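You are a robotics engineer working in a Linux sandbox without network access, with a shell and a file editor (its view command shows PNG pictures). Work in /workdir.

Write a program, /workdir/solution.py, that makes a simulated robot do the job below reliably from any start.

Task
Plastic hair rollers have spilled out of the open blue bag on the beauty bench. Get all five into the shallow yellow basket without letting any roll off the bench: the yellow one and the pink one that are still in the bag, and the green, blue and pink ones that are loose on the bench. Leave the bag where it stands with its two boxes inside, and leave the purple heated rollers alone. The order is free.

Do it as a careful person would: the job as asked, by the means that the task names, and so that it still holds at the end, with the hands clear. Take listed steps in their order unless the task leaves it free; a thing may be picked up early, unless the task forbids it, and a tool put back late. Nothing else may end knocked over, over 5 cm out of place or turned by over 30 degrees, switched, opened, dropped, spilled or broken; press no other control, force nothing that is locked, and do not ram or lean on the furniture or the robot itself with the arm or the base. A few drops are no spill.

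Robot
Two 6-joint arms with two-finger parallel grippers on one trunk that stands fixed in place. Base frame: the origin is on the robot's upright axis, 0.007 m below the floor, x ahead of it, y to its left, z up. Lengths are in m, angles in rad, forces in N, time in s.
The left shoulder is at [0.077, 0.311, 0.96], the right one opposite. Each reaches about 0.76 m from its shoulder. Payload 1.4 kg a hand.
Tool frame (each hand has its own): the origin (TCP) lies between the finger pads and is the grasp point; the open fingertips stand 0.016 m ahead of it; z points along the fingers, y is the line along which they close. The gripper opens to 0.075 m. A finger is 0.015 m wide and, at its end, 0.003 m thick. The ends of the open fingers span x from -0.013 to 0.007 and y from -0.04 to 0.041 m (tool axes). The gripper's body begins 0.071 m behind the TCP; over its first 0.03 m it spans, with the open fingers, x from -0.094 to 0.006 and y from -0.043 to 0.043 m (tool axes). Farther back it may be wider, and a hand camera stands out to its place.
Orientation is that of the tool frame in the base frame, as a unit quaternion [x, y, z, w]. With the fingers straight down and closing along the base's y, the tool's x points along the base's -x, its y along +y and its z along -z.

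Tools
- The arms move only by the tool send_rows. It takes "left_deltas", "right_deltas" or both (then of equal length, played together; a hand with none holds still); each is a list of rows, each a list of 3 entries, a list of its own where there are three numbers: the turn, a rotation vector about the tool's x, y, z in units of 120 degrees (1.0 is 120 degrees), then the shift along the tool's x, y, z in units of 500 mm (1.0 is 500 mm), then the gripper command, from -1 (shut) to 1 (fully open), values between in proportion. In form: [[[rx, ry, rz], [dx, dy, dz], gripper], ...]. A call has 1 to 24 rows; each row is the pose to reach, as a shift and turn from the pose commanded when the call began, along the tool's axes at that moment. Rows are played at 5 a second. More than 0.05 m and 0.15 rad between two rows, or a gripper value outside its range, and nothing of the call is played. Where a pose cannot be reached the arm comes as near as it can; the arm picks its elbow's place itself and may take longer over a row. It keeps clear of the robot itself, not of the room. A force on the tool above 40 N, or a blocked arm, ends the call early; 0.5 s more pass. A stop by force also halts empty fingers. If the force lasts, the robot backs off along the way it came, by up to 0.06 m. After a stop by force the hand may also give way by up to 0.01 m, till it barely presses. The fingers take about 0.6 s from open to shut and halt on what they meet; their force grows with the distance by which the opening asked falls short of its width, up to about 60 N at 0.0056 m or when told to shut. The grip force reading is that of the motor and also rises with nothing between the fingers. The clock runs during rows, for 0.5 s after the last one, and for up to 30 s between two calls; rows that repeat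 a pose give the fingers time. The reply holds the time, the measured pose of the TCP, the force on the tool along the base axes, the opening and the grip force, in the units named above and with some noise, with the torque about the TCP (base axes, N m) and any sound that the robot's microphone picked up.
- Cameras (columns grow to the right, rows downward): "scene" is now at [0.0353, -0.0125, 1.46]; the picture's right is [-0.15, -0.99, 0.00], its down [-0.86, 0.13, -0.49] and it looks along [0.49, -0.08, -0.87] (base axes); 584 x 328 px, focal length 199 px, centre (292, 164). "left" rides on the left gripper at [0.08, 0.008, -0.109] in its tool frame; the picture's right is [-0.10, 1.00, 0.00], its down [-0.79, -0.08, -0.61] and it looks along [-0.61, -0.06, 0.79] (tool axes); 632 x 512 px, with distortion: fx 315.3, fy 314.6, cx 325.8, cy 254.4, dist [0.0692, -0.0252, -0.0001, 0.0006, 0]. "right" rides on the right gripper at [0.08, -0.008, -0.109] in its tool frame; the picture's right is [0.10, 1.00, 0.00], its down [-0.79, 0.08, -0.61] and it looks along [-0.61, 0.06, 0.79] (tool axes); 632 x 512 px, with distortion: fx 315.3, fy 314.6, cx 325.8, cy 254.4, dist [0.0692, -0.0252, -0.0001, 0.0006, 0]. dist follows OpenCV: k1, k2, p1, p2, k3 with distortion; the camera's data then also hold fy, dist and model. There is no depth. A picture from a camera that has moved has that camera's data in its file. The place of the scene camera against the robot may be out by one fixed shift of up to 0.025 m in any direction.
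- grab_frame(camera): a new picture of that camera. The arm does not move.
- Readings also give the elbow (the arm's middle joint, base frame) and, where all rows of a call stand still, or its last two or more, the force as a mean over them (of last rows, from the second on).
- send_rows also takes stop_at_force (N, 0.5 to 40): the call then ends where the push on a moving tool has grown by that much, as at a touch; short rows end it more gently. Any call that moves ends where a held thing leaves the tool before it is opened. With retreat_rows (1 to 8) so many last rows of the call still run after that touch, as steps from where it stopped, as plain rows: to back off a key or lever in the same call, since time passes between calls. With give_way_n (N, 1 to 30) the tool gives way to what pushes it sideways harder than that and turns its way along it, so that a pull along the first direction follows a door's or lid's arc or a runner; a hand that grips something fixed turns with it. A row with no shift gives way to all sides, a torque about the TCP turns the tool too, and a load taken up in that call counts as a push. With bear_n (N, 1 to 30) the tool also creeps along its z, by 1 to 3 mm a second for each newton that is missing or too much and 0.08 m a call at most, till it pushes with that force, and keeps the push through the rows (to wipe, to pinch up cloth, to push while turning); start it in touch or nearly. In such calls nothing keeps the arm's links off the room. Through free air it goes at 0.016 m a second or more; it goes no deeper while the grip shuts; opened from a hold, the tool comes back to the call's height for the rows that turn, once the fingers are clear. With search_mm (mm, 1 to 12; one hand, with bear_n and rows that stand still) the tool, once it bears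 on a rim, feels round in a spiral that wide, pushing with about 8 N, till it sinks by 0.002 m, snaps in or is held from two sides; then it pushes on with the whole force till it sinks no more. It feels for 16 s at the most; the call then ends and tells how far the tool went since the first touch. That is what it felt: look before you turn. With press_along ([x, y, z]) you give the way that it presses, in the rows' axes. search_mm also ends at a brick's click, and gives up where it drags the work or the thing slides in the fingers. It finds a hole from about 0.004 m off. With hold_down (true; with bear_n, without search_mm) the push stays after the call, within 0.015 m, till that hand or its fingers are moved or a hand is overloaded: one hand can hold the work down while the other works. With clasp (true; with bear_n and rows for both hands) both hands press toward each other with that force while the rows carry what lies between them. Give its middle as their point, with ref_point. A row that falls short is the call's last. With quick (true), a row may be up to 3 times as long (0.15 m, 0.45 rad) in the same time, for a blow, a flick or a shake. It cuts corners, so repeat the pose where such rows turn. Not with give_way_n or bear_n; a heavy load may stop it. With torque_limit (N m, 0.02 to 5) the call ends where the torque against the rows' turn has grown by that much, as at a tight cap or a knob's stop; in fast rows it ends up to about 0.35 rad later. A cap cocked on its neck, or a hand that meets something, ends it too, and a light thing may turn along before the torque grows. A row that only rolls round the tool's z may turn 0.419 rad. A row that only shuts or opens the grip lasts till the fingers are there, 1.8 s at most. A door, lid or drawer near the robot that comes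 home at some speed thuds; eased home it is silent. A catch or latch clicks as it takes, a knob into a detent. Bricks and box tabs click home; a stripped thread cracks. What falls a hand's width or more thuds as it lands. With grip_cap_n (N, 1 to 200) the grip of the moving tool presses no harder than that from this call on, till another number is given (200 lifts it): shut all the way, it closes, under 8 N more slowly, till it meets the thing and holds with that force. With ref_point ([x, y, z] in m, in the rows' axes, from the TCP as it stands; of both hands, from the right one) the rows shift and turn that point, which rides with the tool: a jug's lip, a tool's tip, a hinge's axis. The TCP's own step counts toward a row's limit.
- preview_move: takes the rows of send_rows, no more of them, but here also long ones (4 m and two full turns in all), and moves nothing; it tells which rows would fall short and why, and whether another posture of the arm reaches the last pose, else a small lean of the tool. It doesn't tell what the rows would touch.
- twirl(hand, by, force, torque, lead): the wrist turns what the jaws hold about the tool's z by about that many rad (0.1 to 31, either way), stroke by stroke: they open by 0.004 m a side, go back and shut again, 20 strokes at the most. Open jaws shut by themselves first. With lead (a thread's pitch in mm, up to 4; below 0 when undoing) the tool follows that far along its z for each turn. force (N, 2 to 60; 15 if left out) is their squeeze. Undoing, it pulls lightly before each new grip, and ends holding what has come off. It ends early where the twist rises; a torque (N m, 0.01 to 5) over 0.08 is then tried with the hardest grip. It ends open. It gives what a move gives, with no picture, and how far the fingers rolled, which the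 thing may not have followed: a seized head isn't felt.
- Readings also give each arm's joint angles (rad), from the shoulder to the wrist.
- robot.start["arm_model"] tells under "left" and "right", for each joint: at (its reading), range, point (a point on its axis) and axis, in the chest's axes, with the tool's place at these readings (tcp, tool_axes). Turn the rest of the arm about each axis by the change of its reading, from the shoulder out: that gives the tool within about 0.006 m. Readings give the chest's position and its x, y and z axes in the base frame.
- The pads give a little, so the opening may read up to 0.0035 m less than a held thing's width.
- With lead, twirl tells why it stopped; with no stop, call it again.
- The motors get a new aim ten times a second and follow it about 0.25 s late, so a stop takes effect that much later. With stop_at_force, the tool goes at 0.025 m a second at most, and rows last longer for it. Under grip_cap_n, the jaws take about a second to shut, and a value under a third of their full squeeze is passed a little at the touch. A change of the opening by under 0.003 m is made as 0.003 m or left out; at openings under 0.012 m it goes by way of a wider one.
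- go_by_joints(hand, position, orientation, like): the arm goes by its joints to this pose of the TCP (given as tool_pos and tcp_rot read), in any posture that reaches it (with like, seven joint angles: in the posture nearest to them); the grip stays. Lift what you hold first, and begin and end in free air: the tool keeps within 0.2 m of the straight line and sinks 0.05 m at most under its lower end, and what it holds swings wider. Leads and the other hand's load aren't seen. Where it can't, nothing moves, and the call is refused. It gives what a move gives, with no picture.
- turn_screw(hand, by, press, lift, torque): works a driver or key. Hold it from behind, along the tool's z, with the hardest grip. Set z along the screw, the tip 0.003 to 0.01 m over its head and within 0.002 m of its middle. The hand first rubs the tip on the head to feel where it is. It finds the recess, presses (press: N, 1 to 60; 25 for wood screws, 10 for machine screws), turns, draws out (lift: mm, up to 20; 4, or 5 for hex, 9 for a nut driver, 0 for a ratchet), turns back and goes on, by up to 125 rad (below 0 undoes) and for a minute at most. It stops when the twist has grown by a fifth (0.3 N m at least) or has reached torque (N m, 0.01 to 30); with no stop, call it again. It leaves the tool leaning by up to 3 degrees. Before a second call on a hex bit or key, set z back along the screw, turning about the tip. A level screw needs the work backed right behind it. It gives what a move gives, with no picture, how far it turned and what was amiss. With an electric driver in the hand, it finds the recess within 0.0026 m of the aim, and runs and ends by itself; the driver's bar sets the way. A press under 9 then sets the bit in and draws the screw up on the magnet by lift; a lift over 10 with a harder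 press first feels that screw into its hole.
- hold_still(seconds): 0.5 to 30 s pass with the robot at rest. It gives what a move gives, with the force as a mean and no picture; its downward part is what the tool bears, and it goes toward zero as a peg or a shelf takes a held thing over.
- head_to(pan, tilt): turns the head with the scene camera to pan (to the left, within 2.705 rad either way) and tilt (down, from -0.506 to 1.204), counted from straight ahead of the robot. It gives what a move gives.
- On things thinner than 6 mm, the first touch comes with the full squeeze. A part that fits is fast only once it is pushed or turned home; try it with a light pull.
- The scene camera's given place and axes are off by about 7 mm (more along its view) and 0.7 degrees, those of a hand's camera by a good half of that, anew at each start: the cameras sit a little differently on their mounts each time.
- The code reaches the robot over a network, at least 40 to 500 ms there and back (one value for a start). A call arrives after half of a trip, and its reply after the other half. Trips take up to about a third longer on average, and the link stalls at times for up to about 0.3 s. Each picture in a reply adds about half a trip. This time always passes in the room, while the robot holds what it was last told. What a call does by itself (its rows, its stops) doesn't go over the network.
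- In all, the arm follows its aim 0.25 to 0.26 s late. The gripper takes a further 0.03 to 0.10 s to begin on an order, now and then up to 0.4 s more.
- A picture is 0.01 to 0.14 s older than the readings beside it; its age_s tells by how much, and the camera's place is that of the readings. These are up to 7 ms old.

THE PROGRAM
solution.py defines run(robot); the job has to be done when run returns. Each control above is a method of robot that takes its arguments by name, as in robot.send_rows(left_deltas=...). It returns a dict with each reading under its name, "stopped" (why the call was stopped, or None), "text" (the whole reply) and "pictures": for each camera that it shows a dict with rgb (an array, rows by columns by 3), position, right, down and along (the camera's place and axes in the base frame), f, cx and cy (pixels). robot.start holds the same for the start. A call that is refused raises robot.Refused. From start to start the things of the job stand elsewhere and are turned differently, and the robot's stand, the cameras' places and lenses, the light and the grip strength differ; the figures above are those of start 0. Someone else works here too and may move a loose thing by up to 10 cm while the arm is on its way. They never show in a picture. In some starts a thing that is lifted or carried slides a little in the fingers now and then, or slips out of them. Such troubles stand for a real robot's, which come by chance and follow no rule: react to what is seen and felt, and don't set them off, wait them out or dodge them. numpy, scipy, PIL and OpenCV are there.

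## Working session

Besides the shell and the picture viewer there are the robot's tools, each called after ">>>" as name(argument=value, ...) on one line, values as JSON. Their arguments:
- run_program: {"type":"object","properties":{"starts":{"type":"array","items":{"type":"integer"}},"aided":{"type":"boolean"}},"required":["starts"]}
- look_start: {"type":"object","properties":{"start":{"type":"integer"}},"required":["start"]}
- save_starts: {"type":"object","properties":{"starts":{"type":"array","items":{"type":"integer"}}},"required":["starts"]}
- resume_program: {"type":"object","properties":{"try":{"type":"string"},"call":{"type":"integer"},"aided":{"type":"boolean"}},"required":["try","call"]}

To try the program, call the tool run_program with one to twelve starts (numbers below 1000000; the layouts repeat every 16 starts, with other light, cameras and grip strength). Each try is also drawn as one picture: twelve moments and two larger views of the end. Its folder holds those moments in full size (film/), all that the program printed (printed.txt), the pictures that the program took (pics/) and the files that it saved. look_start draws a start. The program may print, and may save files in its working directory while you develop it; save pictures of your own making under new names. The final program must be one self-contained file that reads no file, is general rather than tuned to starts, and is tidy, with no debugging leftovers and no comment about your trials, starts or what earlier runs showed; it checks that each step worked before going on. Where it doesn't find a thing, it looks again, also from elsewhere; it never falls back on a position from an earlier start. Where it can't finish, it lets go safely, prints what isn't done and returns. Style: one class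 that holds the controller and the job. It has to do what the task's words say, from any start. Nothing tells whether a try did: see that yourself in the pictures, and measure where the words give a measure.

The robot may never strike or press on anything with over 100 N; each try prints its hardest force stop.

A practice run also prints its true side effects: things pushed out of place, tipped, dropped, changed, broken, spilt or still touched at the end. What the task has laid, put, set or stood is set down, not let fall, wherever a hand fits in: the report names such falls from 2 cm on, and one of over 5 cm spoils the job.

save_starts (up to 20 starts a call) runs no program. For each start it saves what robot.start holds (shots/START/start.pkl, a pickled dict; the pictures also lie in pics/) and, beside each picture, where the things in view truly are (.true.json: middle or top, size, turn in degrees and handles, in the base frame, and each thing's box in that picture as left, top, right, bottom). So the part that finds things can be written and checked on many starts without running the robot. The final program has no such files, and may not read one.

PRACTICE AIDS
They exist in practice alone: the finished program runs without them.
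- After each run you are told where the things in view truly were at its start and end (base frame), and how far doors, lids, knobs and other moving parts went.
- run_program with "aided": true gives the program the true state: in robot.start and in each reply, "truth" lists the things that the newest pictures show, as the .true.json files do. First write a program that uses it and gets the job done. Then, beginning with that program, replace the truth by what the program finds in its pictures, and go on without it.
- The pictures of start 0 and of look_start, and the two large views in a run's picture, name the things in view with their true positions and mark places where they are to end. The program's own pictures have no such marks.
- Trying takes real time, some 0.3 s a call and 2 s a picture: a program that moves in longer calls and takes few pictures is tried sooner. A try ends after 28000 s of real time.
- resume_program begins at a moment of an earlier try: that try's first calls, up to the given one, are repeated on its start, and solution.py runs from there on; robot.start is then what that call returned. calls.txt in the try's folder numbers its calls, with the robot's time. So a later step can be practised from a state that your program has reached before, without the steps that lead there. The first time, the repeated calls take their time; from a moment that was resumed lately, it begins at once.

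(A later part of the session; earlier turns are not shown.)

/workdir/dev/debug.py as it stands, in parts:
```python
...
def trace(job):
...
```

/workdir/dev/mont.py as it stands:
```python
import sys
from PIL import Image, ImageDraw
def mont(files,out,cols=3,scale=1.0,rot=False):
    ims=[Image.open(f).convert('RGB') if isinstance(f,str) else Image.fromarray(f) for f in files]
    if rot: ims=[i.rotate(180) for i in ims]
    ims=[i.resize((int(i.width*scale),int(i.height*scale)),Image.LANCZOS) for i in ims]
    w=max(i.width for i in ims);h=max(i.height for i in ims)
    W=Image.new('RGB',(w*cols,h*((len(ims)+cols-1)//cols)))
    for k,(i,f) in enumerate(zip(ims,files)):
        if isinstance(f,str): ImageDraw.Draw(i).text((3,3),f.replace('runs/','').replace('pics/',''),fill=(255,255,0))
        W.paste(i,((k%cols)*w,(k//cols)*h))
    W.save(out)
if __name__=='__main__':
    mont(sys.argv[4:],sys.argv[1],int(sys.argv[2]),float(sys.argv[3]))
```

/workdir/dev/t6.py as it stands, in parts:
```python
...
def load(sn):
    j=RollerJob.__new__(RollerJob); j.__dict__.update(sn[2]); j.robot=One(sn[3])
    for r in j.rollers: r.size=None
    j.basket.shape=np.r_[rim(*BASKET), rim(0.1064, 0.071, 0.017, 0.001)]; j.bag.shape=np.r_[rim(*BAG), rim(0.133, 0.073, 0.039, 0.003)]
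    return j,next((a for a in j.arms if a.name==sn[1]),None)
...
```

>>> run_program(starts=[98,101,102,104,105,106,107,108,109,110,111,112])

```text
start 98: the program ran to its end; ended at 162 s after 91 calls; force stops 0; side effects: none; picture: runs/007_start98/film.png
truly, at the start (base frame, m): hair roller middle [0.442, 0.347, 0.803], turned 46.0 degrees; peg basket top [0.517, 0.073, 0.776], turned 2.0 degrees; hair roller middle [0.535, 0.205, 0.803], turned -90.0 degrees; hair roller middle [0.607, 0.416, 0.803], turned 114.0 degrees; hair roller middle [0.517, -0.07, 0.871], turned 91.0 degrees; hair roller middle [0.515, -0.262, 0.887], turned 83.0 degrees; prayer beads box middle [0.508, -0.088, 0.811], turned 91.0 degrees; baby bag middle [0.519, -0.165, 0.874], turned 90.0 degrees; used foundation brush middle [0.467, 0.554, 0.785], turned 90.0 degrees; laundry soap box middle [0.51, -0.213, 0.82], turned 83.0 degrees; peg basket middle [0.517, 0.073, 0.798], turned 2.0 degrees; used foundation brush middle [0.512, 0.554, 0.785], turned 90.0 degrees
truly, at the end (base frame, m): hair roller middle [0.518, 0.047, 0.807], turned -6.0 degrees; peg basket top [0.517, 0.073, 0.776], turned 2.0 degrees; hair roller middle [0.574, 0.047, 0.807], turned -67.0 degrees; hair roller middle [0.574, 0.1, 0.807], turned 35.0 degrees; hair roller middle [0.446, 0.059, 0.807], turned 124.0 degrees; hair roller middle [0.488, 0.085, 0.807], turned 81.0 degrees; used foundation brush middle [0.467, 0.554, 0.785], turned 90.0 degrees; used foundation brush middle [0.512, 0.554, 0.785], turned 90.0 degrees
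truly, parts that move: beauty bench second drawer slides from 0 (shut) to 311 (open) mm: 0 at the start, 0 to 0 on the way, 0 at the end; nail lamp 60 second key slides from 0 (shut) to 3 (open) mm: -0 at the start, -0 to -0 on the way, -0 at the end; ultrasonic cleaner lid turns from 0 (shut) to 105 (open) degrees: -0 at the start, -0 to -0 on the way, -0 at the end; ultrasonic cleaner start key slides from 0 (shut) to 3 (open) mm: -0 at the start, -0 to -0 on the way, -0 at the end; beauty bench third drawer slides from 0 (shut) to 311 (open) mm: 0 at the start, 0 to 0 on the way, 0 at the end; wax warmer dial turns from 0 (shut) to 160 (open) degrees: 0 at the start, 0 to 0 on the way, 0 at the end; beauty bench first drawer slides from 0 (shut) to 311 (open) mm: 0 at the start, 0 to 0 on the way, 0 at the end; brush washer key slides from 0 (shut) to 3 (open) mm: -0 at the start, -0 to -0 on the way, -0 at the end
All five rollers are in the basket.

start 101: the program ran to its end; ended at 168 s after 91 calls; force stops 0; side effects: none; picture: runs/007_start101/film.png
truly, at the start (base frame, m): hair roller middle [0.473, 0.239, 0.803], turned -176.0 degrees; peg basket top [0.477, 0.098, 0.776], turned -9.0 degrees; hair roller middle [0.592, 0.292, 0.803], turned -90.0 degrees; hair roller middle [0.477, 0.316, 0.803], turned -58.0 degrees; hair roller middle [0.478, -0.094, 0.871], turned 86.0 degrees; hair roller middle [0.459, -0.285, 0.887], turned 78.0 degrees; prayer beads box middle [0.468, -0.111, 0.811], turned 86.0 degrees; baby bag middle [0.472, -0.189, 0.874], turned 85.0 degrees; laundry soap box middle [0.459, -0.236, 0.819], turned 78.0 degrees; used foundation brush middle [0.483, 0.532, 0.784], turned 85.0 degrees; peg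 basket middle [0.477, 0.098, 0.798], turned -9.0 degrees; used foundation brush middle [0.527, 0.528, 0.784], turned 85.0 degrees
truly, at the end (base frame, m): hair roller middle [0.409, 0.121, 0.807], turned -178.0 degrees; peg basket top [0.477, 0.098, 0.776], turned -9.0 degrees; hair roller middle [0.537, 0.102, 0.807], turned -72.0 degrees; hair roller middle [0.489, 0.085, 0.807], turned -116.0 degrees; hair roller middle [0.467, 0.122, 0.807], turned 166.0 degrees; hair roller middle [0.422, 0.058, 0.807], turned 116.0 degrees; used foundation brush middle [0.483, 0.532, 0.784], turned 85.0 degrees; used foundation brush middle [0.527, 0.528, 0.784], turned 85.0 degrees
truly, parts that move: beauty bench second drawer slides from 0 (shut) to 311 (open) mm: 0 at the start, 0 to 0 on the way, 0 at the end; nail lamp 60 second key slides from 0 (shut) to 3 (open) mm: -0 at the start, -0 to -0 on the way, -0 at the end; ultrasonic cleaner lid turns from 0 (shut) to 105 (open) degrees: -0 at the start, -0 to -0 on the way, -0 at the end; nail lamp 30 second key slides from 0 (shut) to 3 (open) mm: -0 at the start, -0 to -0 on the way, -0 at the end; beauty bench third drawer slides from 0 (shut) to 311 (open) mm: 0 at the start, 0 to 0 on the way, 0 at the end; wax warmer dial turns from 0 (shut) to 160 (open) degrees: 0 at the start, 0 to 0 on the way, 0 at the end; ultrasonic cleaner start key slides from 0 (shut) to 3 (open) mm: -0 at the start, -0 to -0 on the way, -0 at the end; brush washer key slides from 0 (shut) to 3 (open) mm: -0 at the start, -0 to -0 on the way, -0 at the end
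All five rollers are in the basket.

start 102: the program ran to its end; ended at 194 s after 114 calls; force stops 0; side effects: none; picture: runs/007_start102/film.png
truly, at the start (base frame, m): hair roller middle [0.584, 0.101, 0.814], turned 9.0 degrees; peg basket top [0.599, -0.032, 0.787], turned 3.0 degrees; hair roller middle [0.6, 0.214, 0.814], turned 31.0 degrees; hair roller middle [0.504, 0.243, 0.814], turned -128.0 degrees; hair roller middle [0.598, -0.181, 0.882], turned 94.0 degrees; hair roller middle [0.609, -0.373, 0.898], turned 87.0 degrees; prayer beads box middle [0.591, -0.2, 0.822], turned 95.0 degrees; baby bag middle [0.606, -0.276, 0.886], turned 94.0 degrees; laundry soap box middle [0.601, -0.324, 0.831], turned 87.0 degrees; peg basket middle [0.599, -0.032, 0.809], turned 3.0 degrees; used foundation brush middle [0.506, 0.437, 0.796], turned 94.0 degrees
truly, at the end (base frame, m): hair roller middle [0.539, 0.001, 0.818], turned -12.0 degrees; peg basket top [0.599, -0.032, 0.787], turned 3.0 degrees; hair roller middle [0.598, 0.004, 0.818], turned -19.0 degrees; hair roller middle [0.54, -0.035, 0.818], turned -137.0 degrees; hair roller middle [0.619, -0.019, 0.818], turned 131.0 degrees; hair roller middle [0.586, -0.052, 0.818], turned 97.0 degrees; used foundation brush middle [0.506, 0.437, 0.796], turned 94.0 degrees
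truly, parts that move: beauty bench second drawer slides from 0 (shut) to 311 (open) mm: 0 at the start, 0 to 0 on the way, 0 at the end; ultrasonic cleaner start key slides from 0 (shut) to 3 (open) mm: -0 at the start, -0 to -0 on the way, -0 at the end; nail lamp 60 second key slides from 0 (shut) to 3 (open) mm: -0 at the start, -0 to -0 on the way, -0 at the end; nail lamp tray slides from 0 (shut) to 110 (open) mm: 0 at the start, 0 to 0 on the way, 0 at the end; nail lamp 30 second key slides from 0 (shut) to 3 (open) mm: -0 at the start, -0 to -0 on the way, -0 at the end; beauty bench third drawer slides from 0 (shut) to 311 (open) mm: 0 at the start, 0 to 0 on the way, 0 at the end; wax warmer dial turns from 0 (shut) to 160 (open) degrees: 0 at the start, 0 to 0 on the way, 0 at the end; ultrasonic cleaner lid turns from 0 (shut) to 105 (open) degrees: -0 at the start, -0 to -0 on the way, -0 at the end
All five rollers are in the basket.

start 104: the program ran to its end; ended at 176 s after 90 calls; force stops 0; side effects: none; picture: runs/007_start104/film.png
truly, at the start (base frame, m): hair roller middle [0.408, 0.303, 0.8], turned -13.0 degrees; peg basket top [0.481, 0.085, 0.773], turned -89.0 degrees; hair roller middle [0.446, 0.235, 0.8], turned 86.0 degrees; hair roller middle [0.523, 0.246, 0.8], turned 160.0 degrees; hair roller middle [0.464, -0.091, 0.868], turned 91.0 degrees; hair roller middle [0.463, -0.284, 0.884], turned 84.0 degrees; prayer beads box middle [0.455, -0.11, 0.808], turned 91.0 degrees; baby bag middle [0.466, -0.186, 0.871], turned 91.0 degrees; peg basket middle [0.481, 0.085, 0.795], turned -89.0 degrees; laundry soap box middle [0.458, -0.234, 0.817], turned 84.0 degrees; gel nail on its stand middle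 [0.616, 0.146, 0.786], turned 91.0 degrees; dish of henna paste middle [0.634, 0.286, 0.78], turned 91.0 degrees; gel nail on its stand middle [0.617, 0.091, 0.786], turned 91.0 degrees; used foundation brush middle [0.408, 0.532, 0.782], turned 91.0 degrees; paisley henna block middle [0.632, 0.371, 0.796], turned 91.0 degrees; gel nail on its stand middle [0.618, 0.036, 0.786], turned 91.0 degrees
truly, at the end (base frame, m): hair roller middle [0.497, 0.029, 0.804], turned -76.0 degrees; peg basket top [0.481, 0.085, 0.773], turned -89.0 degrees; hair roller middle [0.442, 0.112, 0.804], turned 163.0 degrees; hair roller middle [0.438, 0.027, 0.804], turned -160.0 degrees; hair roller middle [0.505, 0.154, 0.804], turned -170.0 degrees; hair roller middle [0.493, 0.09, 0.804], turned 78.0 degrees; used foundation brush middle [0.408, 0.532, 0.782], turned 91.0 degrees; used foundation brush middle [0.453, 0.532, 0.782], turned 91.0 degrees
truly, parts that move: beauty bench second drawer slides from 0 (shut) to 311 (open) mm: 0 at the start, 0 to 0 on the way, 0 at the end; ultrasonic cleaner start key slides from 0 (shut) to 3 (open) mm: -0 at the start, -0 to -0 on the way, -0 at the end; nail lamp 60 second key slides from 0 (shut) to 3 (open) mm: -0 at the start, -0 to -0 on the way, -0 at the end; nail lamp 30 second key slides from 0 (shut) to 3 (open) mm: -0 at the start, -0 to -0 on the way, -0 at the end; nail lamp tray slides from 0 (shut) to 110 (open) mm: 0 at the start, 0 to 0 on the way, 0 at the end; beauty bench third drawer slides from 0 (shut) to 311 (open) mm: 0 at the start, 0 to 0 on the way, 0 at the end; wax warmer dial turns from 0 (shut) to 160 (open) degrees: 0 at the start, 0 to 0 on the way, 0 at the end; ultrasonic cleaner lid turns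 from 0 (shut) to 105 (open) degrees: -0 at the start, -0 to -0 on the way, -0 at the end
All five rollers are in the basket.

start 105: the program ran to its end; ended at 163 s after 88 calls; force stops 0; side effects: none; picture: runs/007_start105/film.png
truly, at the start (base frame, m): hair roller middle [0.439, 0.216, 0.808], turned -116.0 degrees; peg basket top [0.533, 0.002, 0.781], turned 173.0 degrees; hair roller middle [0.606, 0.277, 0.808], turned 124.0 degrees; hair roller middle [0.534, 0.277, 0.808], turned 126.0 degrees; hair roller middle [0.586, -0.163, 0.876], turned 95.0 degrees; used foundation brush middle [0.484, 0.454, 0.79], turned 95.0 degrees; used foundation brush middle [0.529, 0.458, 0.79], turned 95.0 degrees; peg basket middle [0.533, 0.002, 0.803], turned 173.0 degrees; prayer beads box middle [0.579, -0.182, 0.816], turned 96.0 degrees; baby bag middle [0.596, -0.257, 0.879], turned 95.0 degrees; practice pad middle [0.456, 0.774, 0.781], turned -85.0 degrees; laundry soap box middle [0.592, -0.306, 0.825], turned 88.0 degrees
truly, at the end (base frame, m): hair roller middle [0.508, 0.029, 0.812], turned -165.0 degrees; peg basket top [0.533, 0.002, 0.781], turned 173.0 degrees; hair roller middle [0.463, 0.022, 0.812], turned 109.0 degrees; hair roller middle [0.566, 0.022, 0.812], turned 84.0 degrees; hair roller middle [0.503, -0.03, 0.812], turned -167.0 degrees; hair roller middle [0.59, -0.031, 0.812], turned 71.0 degrees; used foundation brush middle [0.484, 0.454, 0.79], turned 95.0 degrees; used foundation brush middle [0.529, 0.458, 0.79], turned 95.0 degrees
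truly, parts that move: ultrasonic cleaner start key slides from 0 (shut) to 3 (open) mm: -0 at the start, -0 to -0 on the way, -0 at the end; beauty bench second drawer slides from 0 (shut) to 311 (open) mm: 0 at the start, 0 to 0 on the way, 0 at the end; nail lamp 60 second key slides from 0 (shut) to 3 (open) mm: -0 at the start, -0 to -0 on the way, -0 at the end; ultrasonic cleaner lid turns from 0 (shut) to 105 (open) degrees: -0 at the start, -0 to -0 on the way, -0 at the end; beauty bench third drawer slides from 0 (shut) to 311 (open) mm: 0 at the start, 0 to 0 on the way, 0 at the end; wax warmer dial turns from 0 (shut) to 160 (open) degrees: 0 at the start, 0 to 0 on the way, 0 at the end; nail lamp 30 second key slides from 0 (shut) to 3 (open) mm: -0 at the start, -0 to -0 on the way, -0 at the end; beauty bench first drawer slides from 0 (shut) to 311 (open) mm: 0 at the start, 0 to 0 on the way, 0 at the end
All five rollers are in the basket.

start 106: the program ran to its end; ended at 155 s after 86 calls; force stops 0; side effects: none; picture: runs/007_start106/film.png
truly, at the start (base frame, m): hair roller middle [0.602, 0.179, 0.814], turned 115.0 degrees; peg basket top [0.592, 0.031, 0.787], turned 175.0 degrees; hair roller middle [0.674, 0.237, 0.814], turned -57.0 degrees; hair roller middle [0.501, 0.244, 0.814], turned 55.0 degrees; hair roller middle [0.578, -0.134, 0.882], turned 86.0 degrees; hair roller middle [0.559, -0.325, 0.898], turned 78.0 degrees; prayer beads box middle [0.568, -0.151, 0.822], turned 86.0 degrees; baby bag middle [0.572, -0.229, 0.885], turned 85.0 degrees; laundry soap box middle [0.559, -0.276, 0.831], turned 78.0 degrees; used foundation brush middle [0.583, 0.492, 0.796], turned 85.0 degrees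; peg basket middle [0.592, 0.031, 0.809], turned 175.0 degrees; used foundation brush middle [0.627, 0.488, 0.796], turned 85.0 degrees
truly, at the end (base frame, m): hair roller middle [0.527, 0.071, 0.818], turned 78.0 degrees; peg basket top [0.592, 0.031, 0.787], turned 175.0 degrees; hair roller middle [0.578, 0.007, 0.818], turned -112.0 degrees; hair roller middle [0.628, 0.048, 0.818], turned 28.0 degrees; hair roller middle [0.547, 0.044, 0.818], turned 148.0 degrees; hair roller middle [0.653, 0.013, 0.818], turned 72.0 degrees
truly, parts that move: beauty bench second drawer slides from 0 (shut) to 311 (open) mm: 0 at the start, 0 to 0 on the way, 0 at the end; ultrasonic cleaner start key slides from 0 (shut) to 3 (open) mm: -0 at the start, -0 to -0 on the way, -0 at the end; nail lamp 60 second key slides from 0 (shut) to 3 (open) mm: -0 at the start, -0 to -0 on the way, -0 at the end; ultrasonic cleaner lid turns from 0 (shut) to 105 (open) degrees: -0 at the start, -0 to -0 on the way, -0 at the end; nail lamp 30 second key slides from 0 (shut) to 3 (open) mm: -0 at the start, -0 to -0 on the way, -0 at the end; beauty bench third drawer slides from 0 (shut) to 311 (open) mm: 0 at the start, 0 to 0 on the way, 0 at the end; wax warmer dial turns from 0 (shut) to 160 (open) degrees: 0 at the start, 0 to 0 on the way, 0 at the end; nail lamp tray slides from 0 (shut) to 110 (open) mm: 0 at the start, 0 to 0 on the way, 0 at the end
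All five rollers are in the basket.

start 107: the program ran to its end; ended at 156 s after 88 calls; force stops 0; side effects: none; picture: runs/007_start107/film.png
truly, at the start (base frame, m): hair roller middle [0.362, 0.276, 0.805], turned -99.0 degrees; peg basket top [0.446, 0.058, 0.778], turned -9.0 degrees; hair roller middle [0.45, 0.296, 0.805], turned -99.0 degrees; hair roller middle [0.43, 0.364, 0.805], turned -39.0 degrees; hair roller middle [0.485, -0.091, 0.873], turned 93.0 degrees; hair roller middle [0.491, -0.283, 0.889], turned 86.0 degrees; prayer beads box middle [0.478, -0.109, 0.813], turned 93.0 degrees; baby bag middle [0.491, -0.186, 0.876], turned 93.0 degrees; peg basket middle [0.446, 0.058, 0.8], turned -9.0 degrees; laundry soap box middle [0.485, -0.234, 0.821], turned 86.0 degrees; used foundation brush middle [0.41, 0.53, 0.786], turned 93.0 degrees; gel nail on its stand middle [0.63, 0.152, 0.791], turned 93.0 degrees; used foundation brush middle [0.455, 0.532, 0.786], turned 93.0 degrees; dish of henna paste middle [0.643, 0.292, 0.785], turned 93.0 degrees; paisley henna block middle [0.639, 0.377, 0.801], turned 93.0 degrees; gel nail on its stand middle [0.633, 0.097, 0.791], turned 93.0 degrees
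truly, at the end (base frame, m): hair roller middle [0.413, 0.025, 0.809], turned -179.0 degrees; peg basket top [0.446, 0.058, 0.778], turned -9.0 degrees; hair roller middle [0.462, 0.069, 0.809], turned -144.0 degrees; hair roller middle [0.377, 0.081, 0.809], turned -55.0 degrees; hair roller middle [0.495, 0.04, 0.809], turned 105.0 degrees; hair roller middle [0.424, 0.094, 0.809], turned 124.0 degrees; used foundation brush middle [0.41, 0.53, 0.786], turned 93.0 degrees; used foundation brush middle [0.455, 0.532, 0.786], turned 93.0 degrees
truly, parts that move: ultrasonic cleaner start key slides from 0 (shut) to 3 (open) mm: -0 at the start, -0 to -0 on the way, -0 at the end; beauty bench second drawer slides from 0 (shut) to 311 (open) mm: 0 at the start, 0 to 0 on the way, 0 at the end; nail lamp 60 second key slides from 0 (shut) to 3 (open) mm: -0 at the start, -0 to -0 on the way, -0 at the end; nail lamp 30 second key slides from 0 (shut) to 3 (open) mm: -0 at the start, -0 to -0 on the way, -0 at the end; beauty bench third drawer slides from 0 (shut) to 311 (open) mm: 0 at the start, 0 to 0 on the way, 0 at the end; wax warmer dial turns from 0 (shut) to 160 (open) degrees: 0 at the start, 0 to 0 on the way, 0 at the end; ultrasonic cleaner lid turns from 0 (shut) to 105 (open) degrees: -0 at the start, -0 to -0 on the way, -0 at the end; brush washer key slides from 0 (shut) to 3 (open) mm: -0 at the start, -0 to -0 on the way, -0 at the end
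All five rollers are in the basket.

start 108: the program ran to its end; ended at 150 s after 83 calls; force stops 0; side effects: none; picture: runs/007_start108/film.png
truly, at the start (base frame, m): hair roller middle [0.374, 0.215, 0.81], turned 90.0 degrees; peg basket top [0.397, -0.011, 0.783], turned -4.0 degrees; hair roller middle [0.489, 0.3, 0.81], turned 138.0 degrees; hair roller middle [0.395, 0.149, 0.81], turned -137.0 degrees; hair roller middle [0.421, -0.148, 0.878], turned 89.0 degrees; hair roller middle [0.413, -0.34, 0.894], turned 82.0 degrees; prayer beads box middle [0.412, -0.166, 0.818], turned 89.0 degrees; used foundation brush middle [0.391, 0.477, 0.792], turned 89.0 degrees; baby bag middle [0.42, -0.243, 0.882], turned 89.0 degrees; peg basket middle [0.397, -0.011, 0.805], turned -4.0 degrees; used foundation brush middle [0.436, 0.475, 0.792], turned 89.0 degrees; laundry soap box middle [0.41, -0.291, 0.827], turned 82.0 degrees; gel nail on its stand middle [0.581, -0.027, 0.797], turned 89.0 degrees; gel nail on its stand middle [0.582, 0.028, 0.797], turned 89.0 degrees; practice pad middle [0.401, 0.798, 0.783], turned -91.0 degrees; border henna block middle [0.61, 0.367, 0.806], turned 89.0 degrees
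truly, at the end (base frame, m): hair roller middle [0.451, -0.029, 0.814], turned 74.0 degrees; peg basket top [0.397, -0.011, 0.783], turned -4.0 degrees; hair roller middle [0.396, -0.023, 0.814], turned 108.0 degrees; hair roller middle [0.443, 0.025, 0.814], turned 167.0 degrees; hair roller middle [0.325, -0.02, 0.814], turned 126.0 degrees; hair roller middle [0.357, 0.019, 0.814], turned 97.0 degrees; used foundation brush middle [0.391, 0.477, 0.792], turned 89.0 degrees; used foundation brush middle [0.436, 0.475, 0.792], turned 89.0 degrees; laundry soap box middle [0.411, -0.291, 0.827], turned 80.0 degrees; baby bag middle [0.42, -0.243, 0.882], turned 89.0 degrees; practice pad middle [0.401, 0.798, 0.783], turned -91.0 degrees
truly, parts that move: beauty bench first drawer slides from 0 (shut) to 311 (open) mm: 0 at the start, 0 to 0 on the way, 0 at the end; ultrasonic cleaner start key slides from 0 (shut) to 3 (open) mm: -0 at the start, -0 to -0 on the way, -0 at the end; beauty bench second drawer slides from 0 (shut) to 311 (open) mm: 0 at the start, 0 to 0 on the way, 0 at the end; nail lamp 60 second key slides from 0 (shut) to 3 (open) mm: -0 at the start, -0 to -0 on the way, -0 at the end; beauty bench third drawer slides from 0 (shut) to 311 (open) mm: 0 at the start, 0 to 0 on the way, 0 at the end; wax warmer dial turns from 0 (shut) to 160 (open) degrees: 0 at the start, 0 to 0 on the way, 0 at the end; ultrasonic cleaner lid turns from 0 (shut) to 105 (open) degrees: -0 at the start, -0 to -0 on the way, -0 at the end; nail lamp 30 second key slides from 0 (shut) to 3 (open) mm: -0 at the start, -0 to -0 on the way, -0 at the end
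All five rollers are in the basket.

start 109: the program ran to its end; ended at 160 s after 82 calls; force stops 0; side effects: none; picture: runs/007_start109/film.png
truly, at the start (base frame, m): hair roller middle [0.402, 0.189, 0.808], turned 92.0 degrees; peg basket top [0.466, 0.028, 0.781], turned 179.0 degrees; hair roller middle [0.55, 0.299, 0.808], turned -167.0 degrees; hair roller middle [0.528, 0.252, 0.808], turned -180.0 degrees; hair roller middle [0.462, -0.137, 0.876], turned 89.0 degrees; hair roller middle [0.455, -0.329, 0.892], turned 82.0 degrees; prayer beads box middle [0.453, -0.155, 0.816], turned 89.0 degrees; used foundation brush middle [0.428, 0.488, 0.789], turned 89.0 degrees; baby bag middle [0.461, -0.232, 0.879], turned 89.0 degrees; used foundation brush middle [0.473, 0.487, 0.789], turned 89.0 degrees; laundry soap box middle [0.452, -0.28, 0.824], turned 82.0 degrees; peg basket middle [0.466, 0.028, 0.803], turned 179.0 degrees; gel nail on its stand middle [0.621, -0.015, 0.794], turned 89.0 degrees; practice pad middle [0.436, 0.809, 0.781], turned -91.0 degrees
truly, at the end (base frame, m): hair roller middle [0.392, 0.043, 0.812], turned 104.0 degrees; peg basket top [0.466, 0.028, 0.781], turned 179.0 degrees; hair roller middle [0.466, 0.052, 0.812], turned 146.0 degrees; hair roller middle [0.422, 0.004, 0.812], turned 81.0 degrees; hair roller middle [0.541, 0.027, 0.812], turned 117.0 degrees; hair roller middle [0.496, 0.016, 0.812], turned 53.0 degrees; used foundation brush middle [0.428, 0.488, 0.789], turned 89.0 degrees; used foundation brush middle [0.473, 0.487, 0.789], turned 89.0 degrees; laundry soap box middle [0.453, -0.28, 0.824], turned 80.0 degrees
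truly, parts that move: beauty bench second drawer slides from 0 (shut) to 311 (open) mm: 0 at the start, 0 to 0 on the way, 0 at the end; ultrasonic cleaner start key slides from 0 (shut) to 3 (open) mm: -0 at the start, -0 to -0 on the way, -0 at the end; nail lamp 60 second key slides from 0 (shut) to 3 (open) mm: -0 at the start, -0 to -0 on the way, -0 at the end; nail lamp 30 second key slides from 0 (shut) to 3 (open) mm: -0 at the start, -0 to -0 on the way, -0 at the end; nail lamp tray slides from 0 (shut) to 110 (open) mm: 0 at the start, 0 to 0 on the way, 0 at the end; beauty bench third drawer slides from 0 (shut) to 311 (open) mm: 0 at the start, 0 to 0 on the way, 0 at the end; wax warmer dial turns from 0 (shut) to 160 (open) degrees: 0 at the start, 0 to 0 on the way, 0 at the end; ultrasonic cleaner lid turns from 0 (shut) to 105 (open) degrees: -0 at the start, -0 to -0 on the way, -0 at the end
All five rollers are in the basket.

start 110: the program ran to its end; ended at 170 s after 95 calls; force stops 0; side effects: none; picture: runs/007_start110/film.png
truly, at the start (base frame, m): hair roller middle [0.414, 0.196, 0.809], turned 76.0 degrees; peg basket top [0.475, 0.048, 0.782], turned -26.0 degrees; hair roller middle [0.579, 0.263, 0.809], turned -124.0 degrees; hair roller middle [0.41, 0.303, 0.809], turned 56.0 degrees; hair roller middle [0.488, -0.164, 0.877], turned 89.0 degrees; hair roller middle [0.48, -0.356, 0.893], turned 82.0 degrees; prayer beads box middle [0.479, -0.182, 0.817], turned 89.0 degrees; used foundation brush middle [0.456, 0.461, 0.791], turned 89.0 degrees; baby bag middle [0.487, -0.259, 0.881], turned 89.0 degrees; peg basket middle [0.475, 0.048, 0.804], turned -26.0 degrees; used foundation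 brush middle [0.501, 0.46, 0.791], turned 89.0 degrees; laundry soap box middle [0.478, -0.307, 0.826], turned 82.0 degrees; practice pad middle [0.465, 0.782, 0.782], turned -91.0 degrees
truly, at the end (base frame, m): hair roller middle [0.521, 0.009, 0.813], turned 83.0 degrees; peg basket top [0.475, 0.048, 0.782], turned -26.0 degrees; hair roller middle [0.415, 0.09, 0.813], turned -150.0 degrees; hair roller middle [0.502, 0.064, 0.813], turned 43.0 degrees; hair roller middle [0.456, 0.071, 0.813], turned 165.0 degrees; hair roller middle [0.435, 0.028, 0.813], turned 111.0 degrees; used foundation brush middle [0.456, 0.461, 0.791], turned 89.0 degrees; used foundation brush middle [0.501, 0.46, 0.791], turned 89.0 degrees; laundry soap box middle [0.478, -0.307, 0.826], turned 80.0 degrees; baby bag middle [0.487, -0.259, 0.881], turned 89.0 degrees
truly, parts that move: ultrasonic cleaner start key slides from 0 (shut) to 3 (open) mm: -0 at the start, -0 to -0 on the way, -0 at the end; beauty bench second drawer slides from 0 (shut) to 311 (open) mm: 0 at the start, 0 to 0 on the way, 0 at the end; nail lamp 60 second key slides from 0 (shut) to 3 (open) mm: -0 at the start, -0 to -0 on the way, -0 at the end; ultrasonic cleaner lid turns from 0 (shut) to 105 (open) degrees: -0 at the start, -0 to -0 on the way, -0 at the end; nail lamp 30 second key slides from 0 (shut) to 3 (open) mm: -0 at the start, -0 to -0 on the way, -0 at the end; beauty bench third drawer slides from 0 (shut) to 311 (open) mm: 0 at the start, 0 to 0 on the way, 0 at the end; wax warmer dial turns from 0 (shut) to 160 (open) degrees: 0 at the start, 0 to 0 on the way, 0 at the end; beauty bench first drawer slides from 0 (shut) to 311 (open) mm: 0 at the start, 0 to 0 on the way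, 0 at the end
All five rollers are in the basket.

start 111: the program ran to its end; ended at 159 s after 89 calls; force stops 0; side effects: none; picture: runs/007_start111/film.png
truly, at the start (base frame, m): hair roller middle [0.395, 0.201, 0.801], turned -72.0 degrees; peg basket top [0.458, 0.08, 0.774], turned 173.0 degrees; hair roller middle [0.542, 0.355, 0.801], turned 63.0 degrees; hair roller middle [0.501, 0.229, 0.801], turned -61.0 degrees; hair roller middle [0.486, -0.099, 0.869], turned 88.0 degrees; hair roller middle [0.474, -0.291, 0.885], turned 81.0 degrees; prayer beads box middle [0.476, -0.117, 0.809], turned 88.0 degrees; peg basket middle [0.458, 0.08, 0.796], turned 173.0 degrees; baby bag middle [0.483, -0.194, 0.872], turned 88.0 degrees; laundry soap box middle [0.472, -0.242, 0.818], turned 81.0 degrees; gel nail on its stand middle [0.651, 0.129, 0.788], turned 88.0 degrees; gel nail on its stand middle [0.649, 0.074, 0.788], turned 88.0 degrees; gel nail on its stand middle [0.647, 0.019, 0.788], turned 88.0 degrees; beauty bench second drawer middle [0.555, 0.075, 0.661], slid to 0.0 (shut 0.0, open 0.311)
truly, at the end (base frame, m): hair roller middle [0.529, 0.07, 0.805], turned -3.0 degrees; peg basket top [0.458, 0.08, 0.774], turned 173.0 degrees; hair roller middle [0.39, 0.114, 0.805], turned 56.0 degrees; hair roller middle [0.471, 0.054, 0.805], turned -68.0 degrees; hair roller middle [0.435, 0.12, 0.805], turned -157.0 degrees; hair roller middle [0.425, 0.057, 0.805], turned 110.0 degrees; used foundation brush middle [0.465, 0.526, 0.783], turned 88.0 degrees; used foundation brush middle [0.51, 0.524, 0.783], turned 88.0 degrees; laundry soap box middle [0.473, -0.242, 0.818], turned 79.0 degrees
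truly, parts that move: beauty bench second drawer slides from 0 (shut) to 311 (open) mm: 0 at the start, 0 to 0 on the way, 0 at the end; nail lamp 60 second key slides from 0 (shut) to 3 (open) mm: -0 at the start, -0 to -0 on the way, -0 at the end; ultrasonic cleaner lid turns from 0 (shut) to 105 (open) degrees: -0 at the start, -0 to -0 on the way, -0 at the end; nail lamp 30 second key slides from 0 (shut) to 3 (open) mm: -0 at the start, -0 to -0 on the way, -0 at the end; beauty bench third drawer slides from 0 (shut) to 311 (open) mm: 0 at the start, 0 to 0 on the way, 0 at the end; wax warmer dial turns from 0 (shut) to 160 (open) degrees: 0 at the start, 0 to 0 on the way, 0 at the end; ultrasonic cleaner start key slides from 0 (shut) to 3 (open) mm: -0 at the start, -0 to -0 on the way, -0 at the end; brush washer key slides from 0 (shut) to 3 (open) mm: -0 at the start, -0 to -0 on the way, -0 at the end
All five rollers are in the basket.

start 112: the program ran to its end; ended at 176 s after 88 calls; force stops 0; side effects: none; picture: runs/007_start112/film.png
truly, at the start (base frame, m): hair roller middle [0.416, 0.264, 0.801], turned 50.0 degrees; peg basket top [0.421, 0.113, 0.774], turned -178.0 degrees; hair roller middle [0.581, 0.247, 0.801], turned 101.0 degrees; hair roller middle [0.474, 0.445, 0.801], turned -119.0 degrees; hair roller middle [0.427, -0.051, 0.869], turned 92.0 degrees; hair roller middle [0.431, -0.244, 0.884], turned 85.0 degrees; prayer beads box middle [0.419, -0.07, 0.809], turned 93.0 degrees; baby bag middle [0.432, -0.146, 0.872], turned 92.0 degrees; laundry soap box middle [0.426, -0.195, 0.817], turned 85.0 degrees; peg basket middle [0.421, 0.113, 0.796], turned -178.0 degrees; gel nail on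 its stand middle [0.574, 0.19, 0.787], turned 92.0 degrees; dish of henna paste middle [0.588, 0.33, 0.781], turned 92.0 degrees; gel nail on its stand middle [0.576, 0.135, 0.787], turned 92.0 degrees; paisley henna block middle [0.585, 0.415, 0.797], turned 92.0 degrees; used foundation brush middle [0.357, 0.57, 0.782], turned 92.0 degrees; gel nail on its stand middle [0.579, 0.08, 0.787], turned 92.0 degrees
truly, at the end (base frame, m): hair roller middle [0.461, 0.151, 0.805], turned -8.0 degrees; peg basket top [0.421, 0.113, 0.774], turned -178.0 degrees; hair roller middle [0.423, 0.1, 0.805], turned 116.0 degrees; hair roller middle [0.35, 0.098, 0.805], turned -129.0 degrees; hair roller middle [0.389, 0.148, 0.805], turned 67.0 degrees; hair roller middle [0.478, 0.102, 0.805], turned 77.0 degrees; used foundation brush middle [0.357, 0.57, 0.782], turned 92.0 degrees; used foundation brush middle [0.402, 0.572, 0.782], turned 92.0 degrees
truly, parts that move: beauty bench second drawer slides from 0 (shut) to 311 (open) mm: 0 at the start, 0 to 0 on the way, 0 at the end; nail lamp 60 second key slides from 0 (shut) to 3 (open) mm: -0 at the start, -0 to -0 on the way, -0 at the end; ultrasonic cleaner lid turns from 0 (shut) to 105 (open) degrees: -0 at the start, -0 to -0 on the way, -0 at the end; ultrasonic cleaner start key slides from 0 (shut) to 3 (open) mm: -0 at the start, -0 to -0 on the way, -0 at the end; beauty bench third drawer slides from 0 (shut) to 311 (open) mm: 0 at the start, 0 to 0 on the way, 0 at the end; wax warmer dial turns from 0 (shut) to 160 (open) degrees: 0 at the start, 0 to 0 on the way, 0 at the end; nail lamp 30 second key slides from 0 (shut) to 3 (open) mm: -0 at the start, -0 to -0 on the way, -0 at the end; nail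 lamp tray slides from 0 (shut) to 110 (open) mm: 0 at the start, 0 to 0 on the way, 0 at the end
All five rollers are in the basket.
```

```bash
cd /workdir; cat > dev/sum.sh <<'E'
for d in "$@"; do echo "$d: rooms g $(grep -o 'choose_grasp.*room.*' $d/trace.txt | awk '{printf "%d ", $NF}') s $(grep -o 'choose_spot.*' $d/trace.txt | awk '{printf "%d ", $NF}') holds $(grep check_hold $d/trace.txt | tr -d '[],' | awk '{printf "%d/%d ", $6,$8}') grip $(grep 'set_jaws 0.000' $d/trace.txt | awk '{printf "%s ", $NF}')"; grep -E "STOP|NOTE|SOUND|Traceback|look (left|right) False|seek_|plan_way|put_back|fall" $d/trace.txt | cut -c1-${W:-150} | head -${N:-5}; done
E
bash dev/sum.sh runs/007_*
```

```text
runs/007_start101: rooms g 13 15 14 18 18 27 28  s 13 15 16 14 14 17  holds 6/9 9/19 10/11 10/11 12/10 13/10  grip 16.0N 14.8N 15.8N 10.4N 15.3N 
runs/007_start102: rooms g 13 13 19 15 24 25 28 13 13  s 15 9 18 2 5  holds 13/14 6/9 6/11 10/9 13/6  grip 16.1N 15.3N 10.0N 15.5N 13.7N 
runs/007_start104: rooms g 16 12 18 19 18 13 15  s 10 17 15 15 11  holds 9/8 6/12 6/10 8/11 6/9  grip 16.0N 15.6N 15.4N 17.1N 14.3N 
[24 t52.4 cpu0.1] seek_vessel False basket [486.5, 94.1, -0.1] az1.00
[27 t56.6 cpu0.1] seek_vessel False basket [486.4, 94.2, -0.2] az1.00
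runs/007_start105: rooms g 14 14 17 21 21 23 28  s 14 10 13 14 12  holds 8/9 6/9 10/11 14/11 10/9  grip 16.0N 16.6N 14.8N 13.4N 15.4N 
[64 t122.7 cpu0.1] seek_vessel False bag [582.6, -266.6, 0.2] az1.00
runs/007_start106: rooms g 15 12 20 28 28 23 28  s 17 6 9 3 13  holds 5/7 6/8 7/9 12/8 8/11  grip 11.5N 14.0N 11.0N 13.6N 14.4N 
[63 t117.4 cpu0.1] seek_vessel True bag [560.9, -241.3, 0.0] az1.00
[86 t154.8 cpu0.1] seek_vessel True bag [562.6, -215.7, -0.0] az1.00
runs/007_start107: rooms g 15 13 18 28 28 13 28  s 17 13 10 13 12  holds 4/13 1/23 5/12 9/12 6/11  grip 14.0N 13.6N 13.8N 12.7N 12.8N 
runs/007_start108: rooms g 14 14 17 16 16 28 28  s 13 13 15 15 15  holds 7/9 5/11 5/10 11/10 7/13  grip 16.2N 16.0N 16.0N 16.2N 15.5N 
runs/007_start109: rooms g 15 13 17 28 28 17 28  s 12 13 15 12 13  holds 8/10 5/11 7/11 8/12 8/11  grip 13.5N 13.3N 10.7N 12.8N 10.2N 
[75 t146.6 cpu0.1] seek_vessel False bag [464.4, -211.2, 0.0] az1.00
[82 t159.2 cpu0.1] seek_vessel True bag [466.1, -218.0, 0.0] az1.00
runs/007_start110: rooms g 15 15 14 28 28 15 28  s 28 11 12 15 14  holds 6/10 8/11 8/10 7/11 7/10  grip 16.4N 14.9N 13.8N 16.4N 11.7N 
[35 t67.6 cpu0.2] look right False yellow roller from the [425.4, 19.9, 36.4] az1.00 | basket:0.79 pink:0.91 green:0.90 blue:1.00 pink:0.91 bench 0.78
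runs/007_start111: rooms g 14 12 19 19 13 13 28 28  s 13 14 14 12 12  holds 8/9 9/11 5/9 8/11 12/11  grip 14.2N 14.4N 14.9N 9.4N 12.6N 
runs/007_start112: rooms g 15 13 15 15 28 28 14  s 14 18 13 15 10  holds 10/11 7/10 11/12 8/11 3/10  grip 16.3N 13.8N 13.6N 15.3N 12.0N 
runs/007_start98: rooms g 14 14 14 28 28 13 28  s 13 14 12 11 12  holds 3/10 8/9 6/11 10/12 3/10  grip 13.9N 13.9N 13.4N 12.1N 13.9N 
[50 t93.6 cpu0.1] seek_vessel False bag [513.3, -168.6, 0.1] az1.00
[57 t103.1 cpu0.1] seek_vessel False bag [512.9, -168.7, 0.1] az1.00
```

View /workdir/runs/007_start102/film.png

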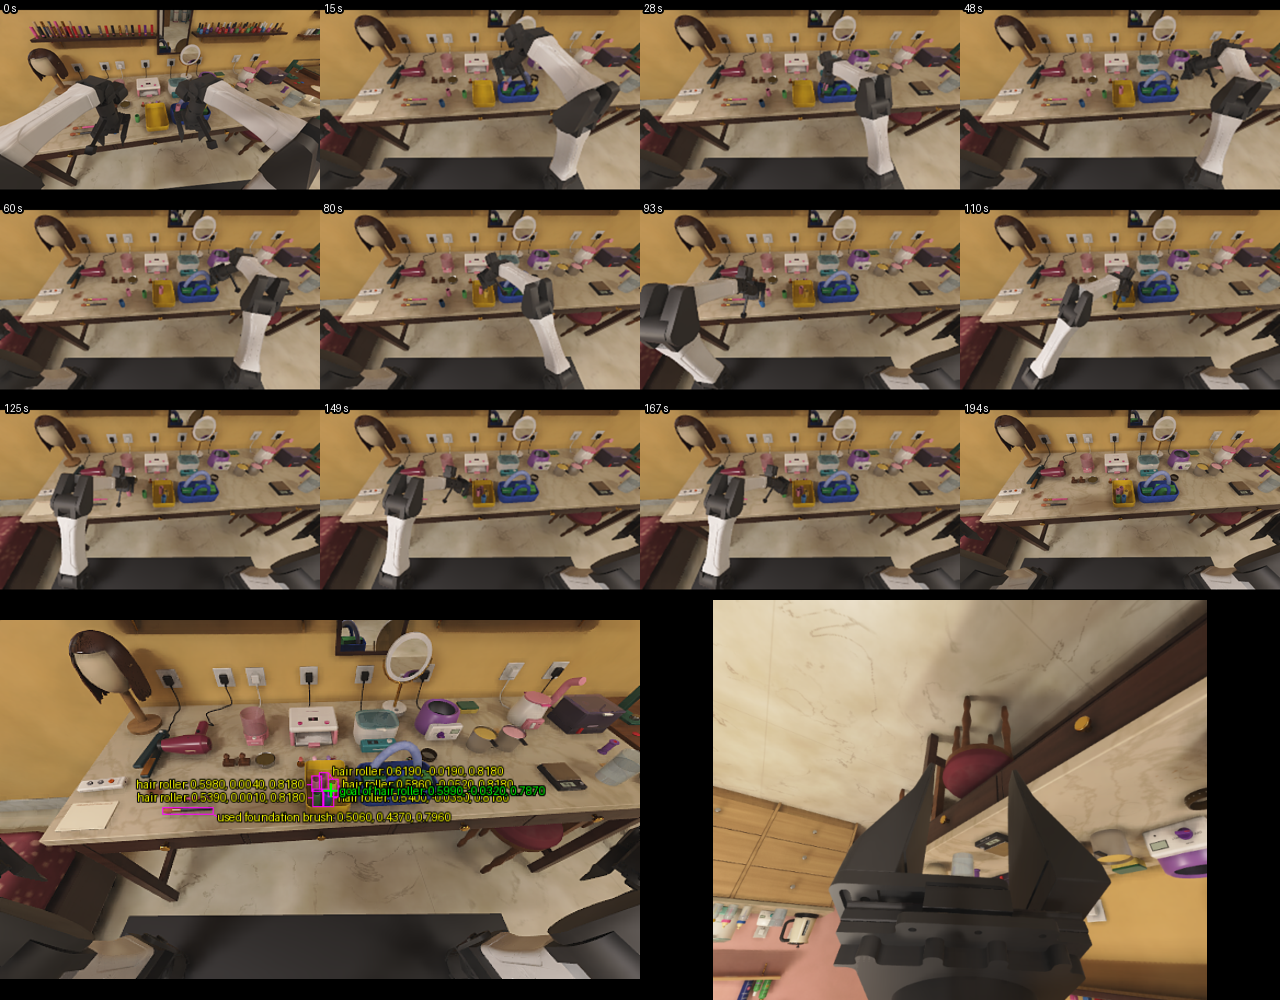

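```bash
cd /workdir && for s in 101 107; do grep -A9 "choose_grasp == yellow" runs/007_start$s/trace.txt | head -1|cut -c1-150; grep -B5 -A1 -m2 check_hold runs/007_start$s/trace.txt | tail -7 | cut -c1-160; done; awk -F'[[ ]' '$2>=60 && $2<=100' runs/007_start102/trace.txt | cut -c1-135 | sed 's/cpu[0-9.]*//' | head -16; python3 - <<'E'
import pickle,sys,numpy as np; sys.path.insert(0,'dev')
from mont import mont
ims=[]
for s in (101,107):
    st,log=pickle.load(open(f'runs/007_start{s}/log.pkl','rb'))
    n=[int(l[1:].split()[0]) for l in open(f'runs/007_start{s}/trace.txt') if 'check_hold' in l][1]
    p=[o for nm,k,o in log[:n] if nm=='grab_frame'][-2:]
    ims+=[np.ascontiguousarray(o['pictures']['right']['rgb'][60:400,160:480]) for o in p]
mont(ims,'dev/a.png',4,1.0)
E
```

```text
[22 t42.0 cpu0.4] choose_grasp == yellow roller from the bag right head 26 tilt 38 open 0.064 off [0.0, 0.0, 14.0] room 14.9
[29 t54.0 cpu0.0] follow True [[472, -292, 127]] miss [-0.8, -0.0, -0.3] F [-3.7, 1.1, -0.3] w 0.0645
[30 t57.3 cpu0.0] set_jaws 0.000 -> 0.0312 14.8N
[31 t58.7 cpu0.0] follow True [[471, -292, 152]] miss [-0.4, 0.0, -7.4] F [-0.1, 0.0, -2.4] w 0.0312
[31 t58.7 cpu1.0] choose_spot [-28.8, -24.7, 4.0] head 58 tilt 38 room 15.7
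[32 t65.3 cpu0.0] follow True [[471, -292, 263], [459, 69, 263], [459, 69, 123]] miss [3.3, -0.2, 13.5] F [1.3, 0.8, 1.6] w 0.0304
[33 t65.3 cpu0.0] check_hold None [9.4, 1.1, 19.1] axis [-0.14 -0.24  0.96]
[33 t65.3 cpu0.1] look right True basket [492.2, 89.3, -0.2] az1.00 | basket:0.86 pink:0.62 green:0.95 blue:1.00 bench 0.7737
[23 t42.1 cpu0.4] choose_grasp == yellow roller from the bag right head 41 tilt 34 open 0.064 off [0.0, 0.0, 14.0] room 18.5
[28 t50.4 cpu0.2] look right True yellow roller from the [490.2, -272.8, 112.7] az1.00 | yellow:0.78 bag:0.68 pink:0.96 bench 0.7720
[29 t53.9 cpu0.0] set_jaws 0.000 -> 0.0315 13.6N
[30 t55.2 cpu0.0] follow True [[490, -274, 150]] miss [-2.9, 0.2, -11.1] F [0.5, -0.1, -2.6] w 0.0315
[30 t55.2 cpu1.1] choose_spot [28.8, -37.0, 4.0] head 79 tilt 34 room 13.9
[31 t61.6 cpu0.0] follow True [[487, -274, 241], [418, 108, 241], [418, 108, 121]] miss [2.4, 1.6, 1.9] F [4.5, 4.1, 1.0] w 0.0315
[32 t61.6 cpu0.0] check_hold None [1.9, 2.1, 23.4] axis [-0.03 -0.02  1.  ]
[32 t61.6 cpu0.2] look right True basket [441.9, 68.3, -0.2] az1.00 | basket:1.00 pink:0.98 green:1.00 bench 0.7707
[60 t104.3 ] follow True [[498, 247, 69]] miss [-4.5, 0.8, -12.3] F [-0.3, -0.3, -2.9] w 0.0304
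[60 t104.3 ] choose_spot [-57.6, 0.0, 4.0] head -20 tilt 34 room 18.6
[61 t107.8 ] follow True [[494, 248, 97], [538, -31, 122], [538, -31, 122]] miss [-0.0, 0.9, 14.9] F [1.7, -1.1, 2.1] w 0.03
[62 t107.8 ] check_hold None [6.4, -0.1, 11.4] axis [-0.03  0.01  1.  ]
[62 t107.8 ] look left True basket [597.0, -27.4, 0.1] az1.00 | basket:0.92 pink:0.95 yellow:0.96 green:1.00 bench 0.7835
[63 t110.5 ] follow True [[539, -31, 55]] miss [3.2, -1.2, 4.0] F [0.2, -0.7, 3.1] w 0.03
[64 t111.5 ] follow True [[539, -31, 55]] miss [0.3, 0.4, -5.0] F [0.4, -0.2, 1.5] w 0.03
[65 t112.6 ] follow True [[539, -31, 55]] miss [-2.1, -0.1, -6.8] F [4.8, -3.8, 0.7] w 0.03
[66 t114.2 ] follow True [[539, -31, 47]] miss [-0.3, -0.5, 0.5] F [6.1, -4.4, 0.9] w 0.03
[67 t115.5 ] set_jaws 0.060 -> 0.0601 0.1N
[68 t117.6 ] follow True [[538, -31, 123]] miss [0.4, 0.3, -4.2] F [-2.2, 1.0, -1.8] w 0.0601
[69 t117.6 ] look left True blue roller from the b [538.8, -32.0, 35.0] az1.00 | blue:0.99 basket:0.93 pink:0.91 yellow:0.89 gree
[69 t117.6 ] fetch blue roller from the bench True
[69 t117.6 ] choose_grasp == pink roller from the bench left head -9 tilt 42 open 0.064 off [0.0, -0.0, 14.0] room 28.0
[70 t121.1 ] follow True [[538, -32, 118], [558, 224, 109], [558, 224, 109]] miss [2.3, -2.7, 0.4] F [5.2, -1.6, 0.4] w 0.064
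[71 t121.1 ] look left True pink roller from the b [597.4, 217.5, 29.7] az1.00 | pink:1.00 basket:0.97 pink:0.93 green:1.00 bench
```

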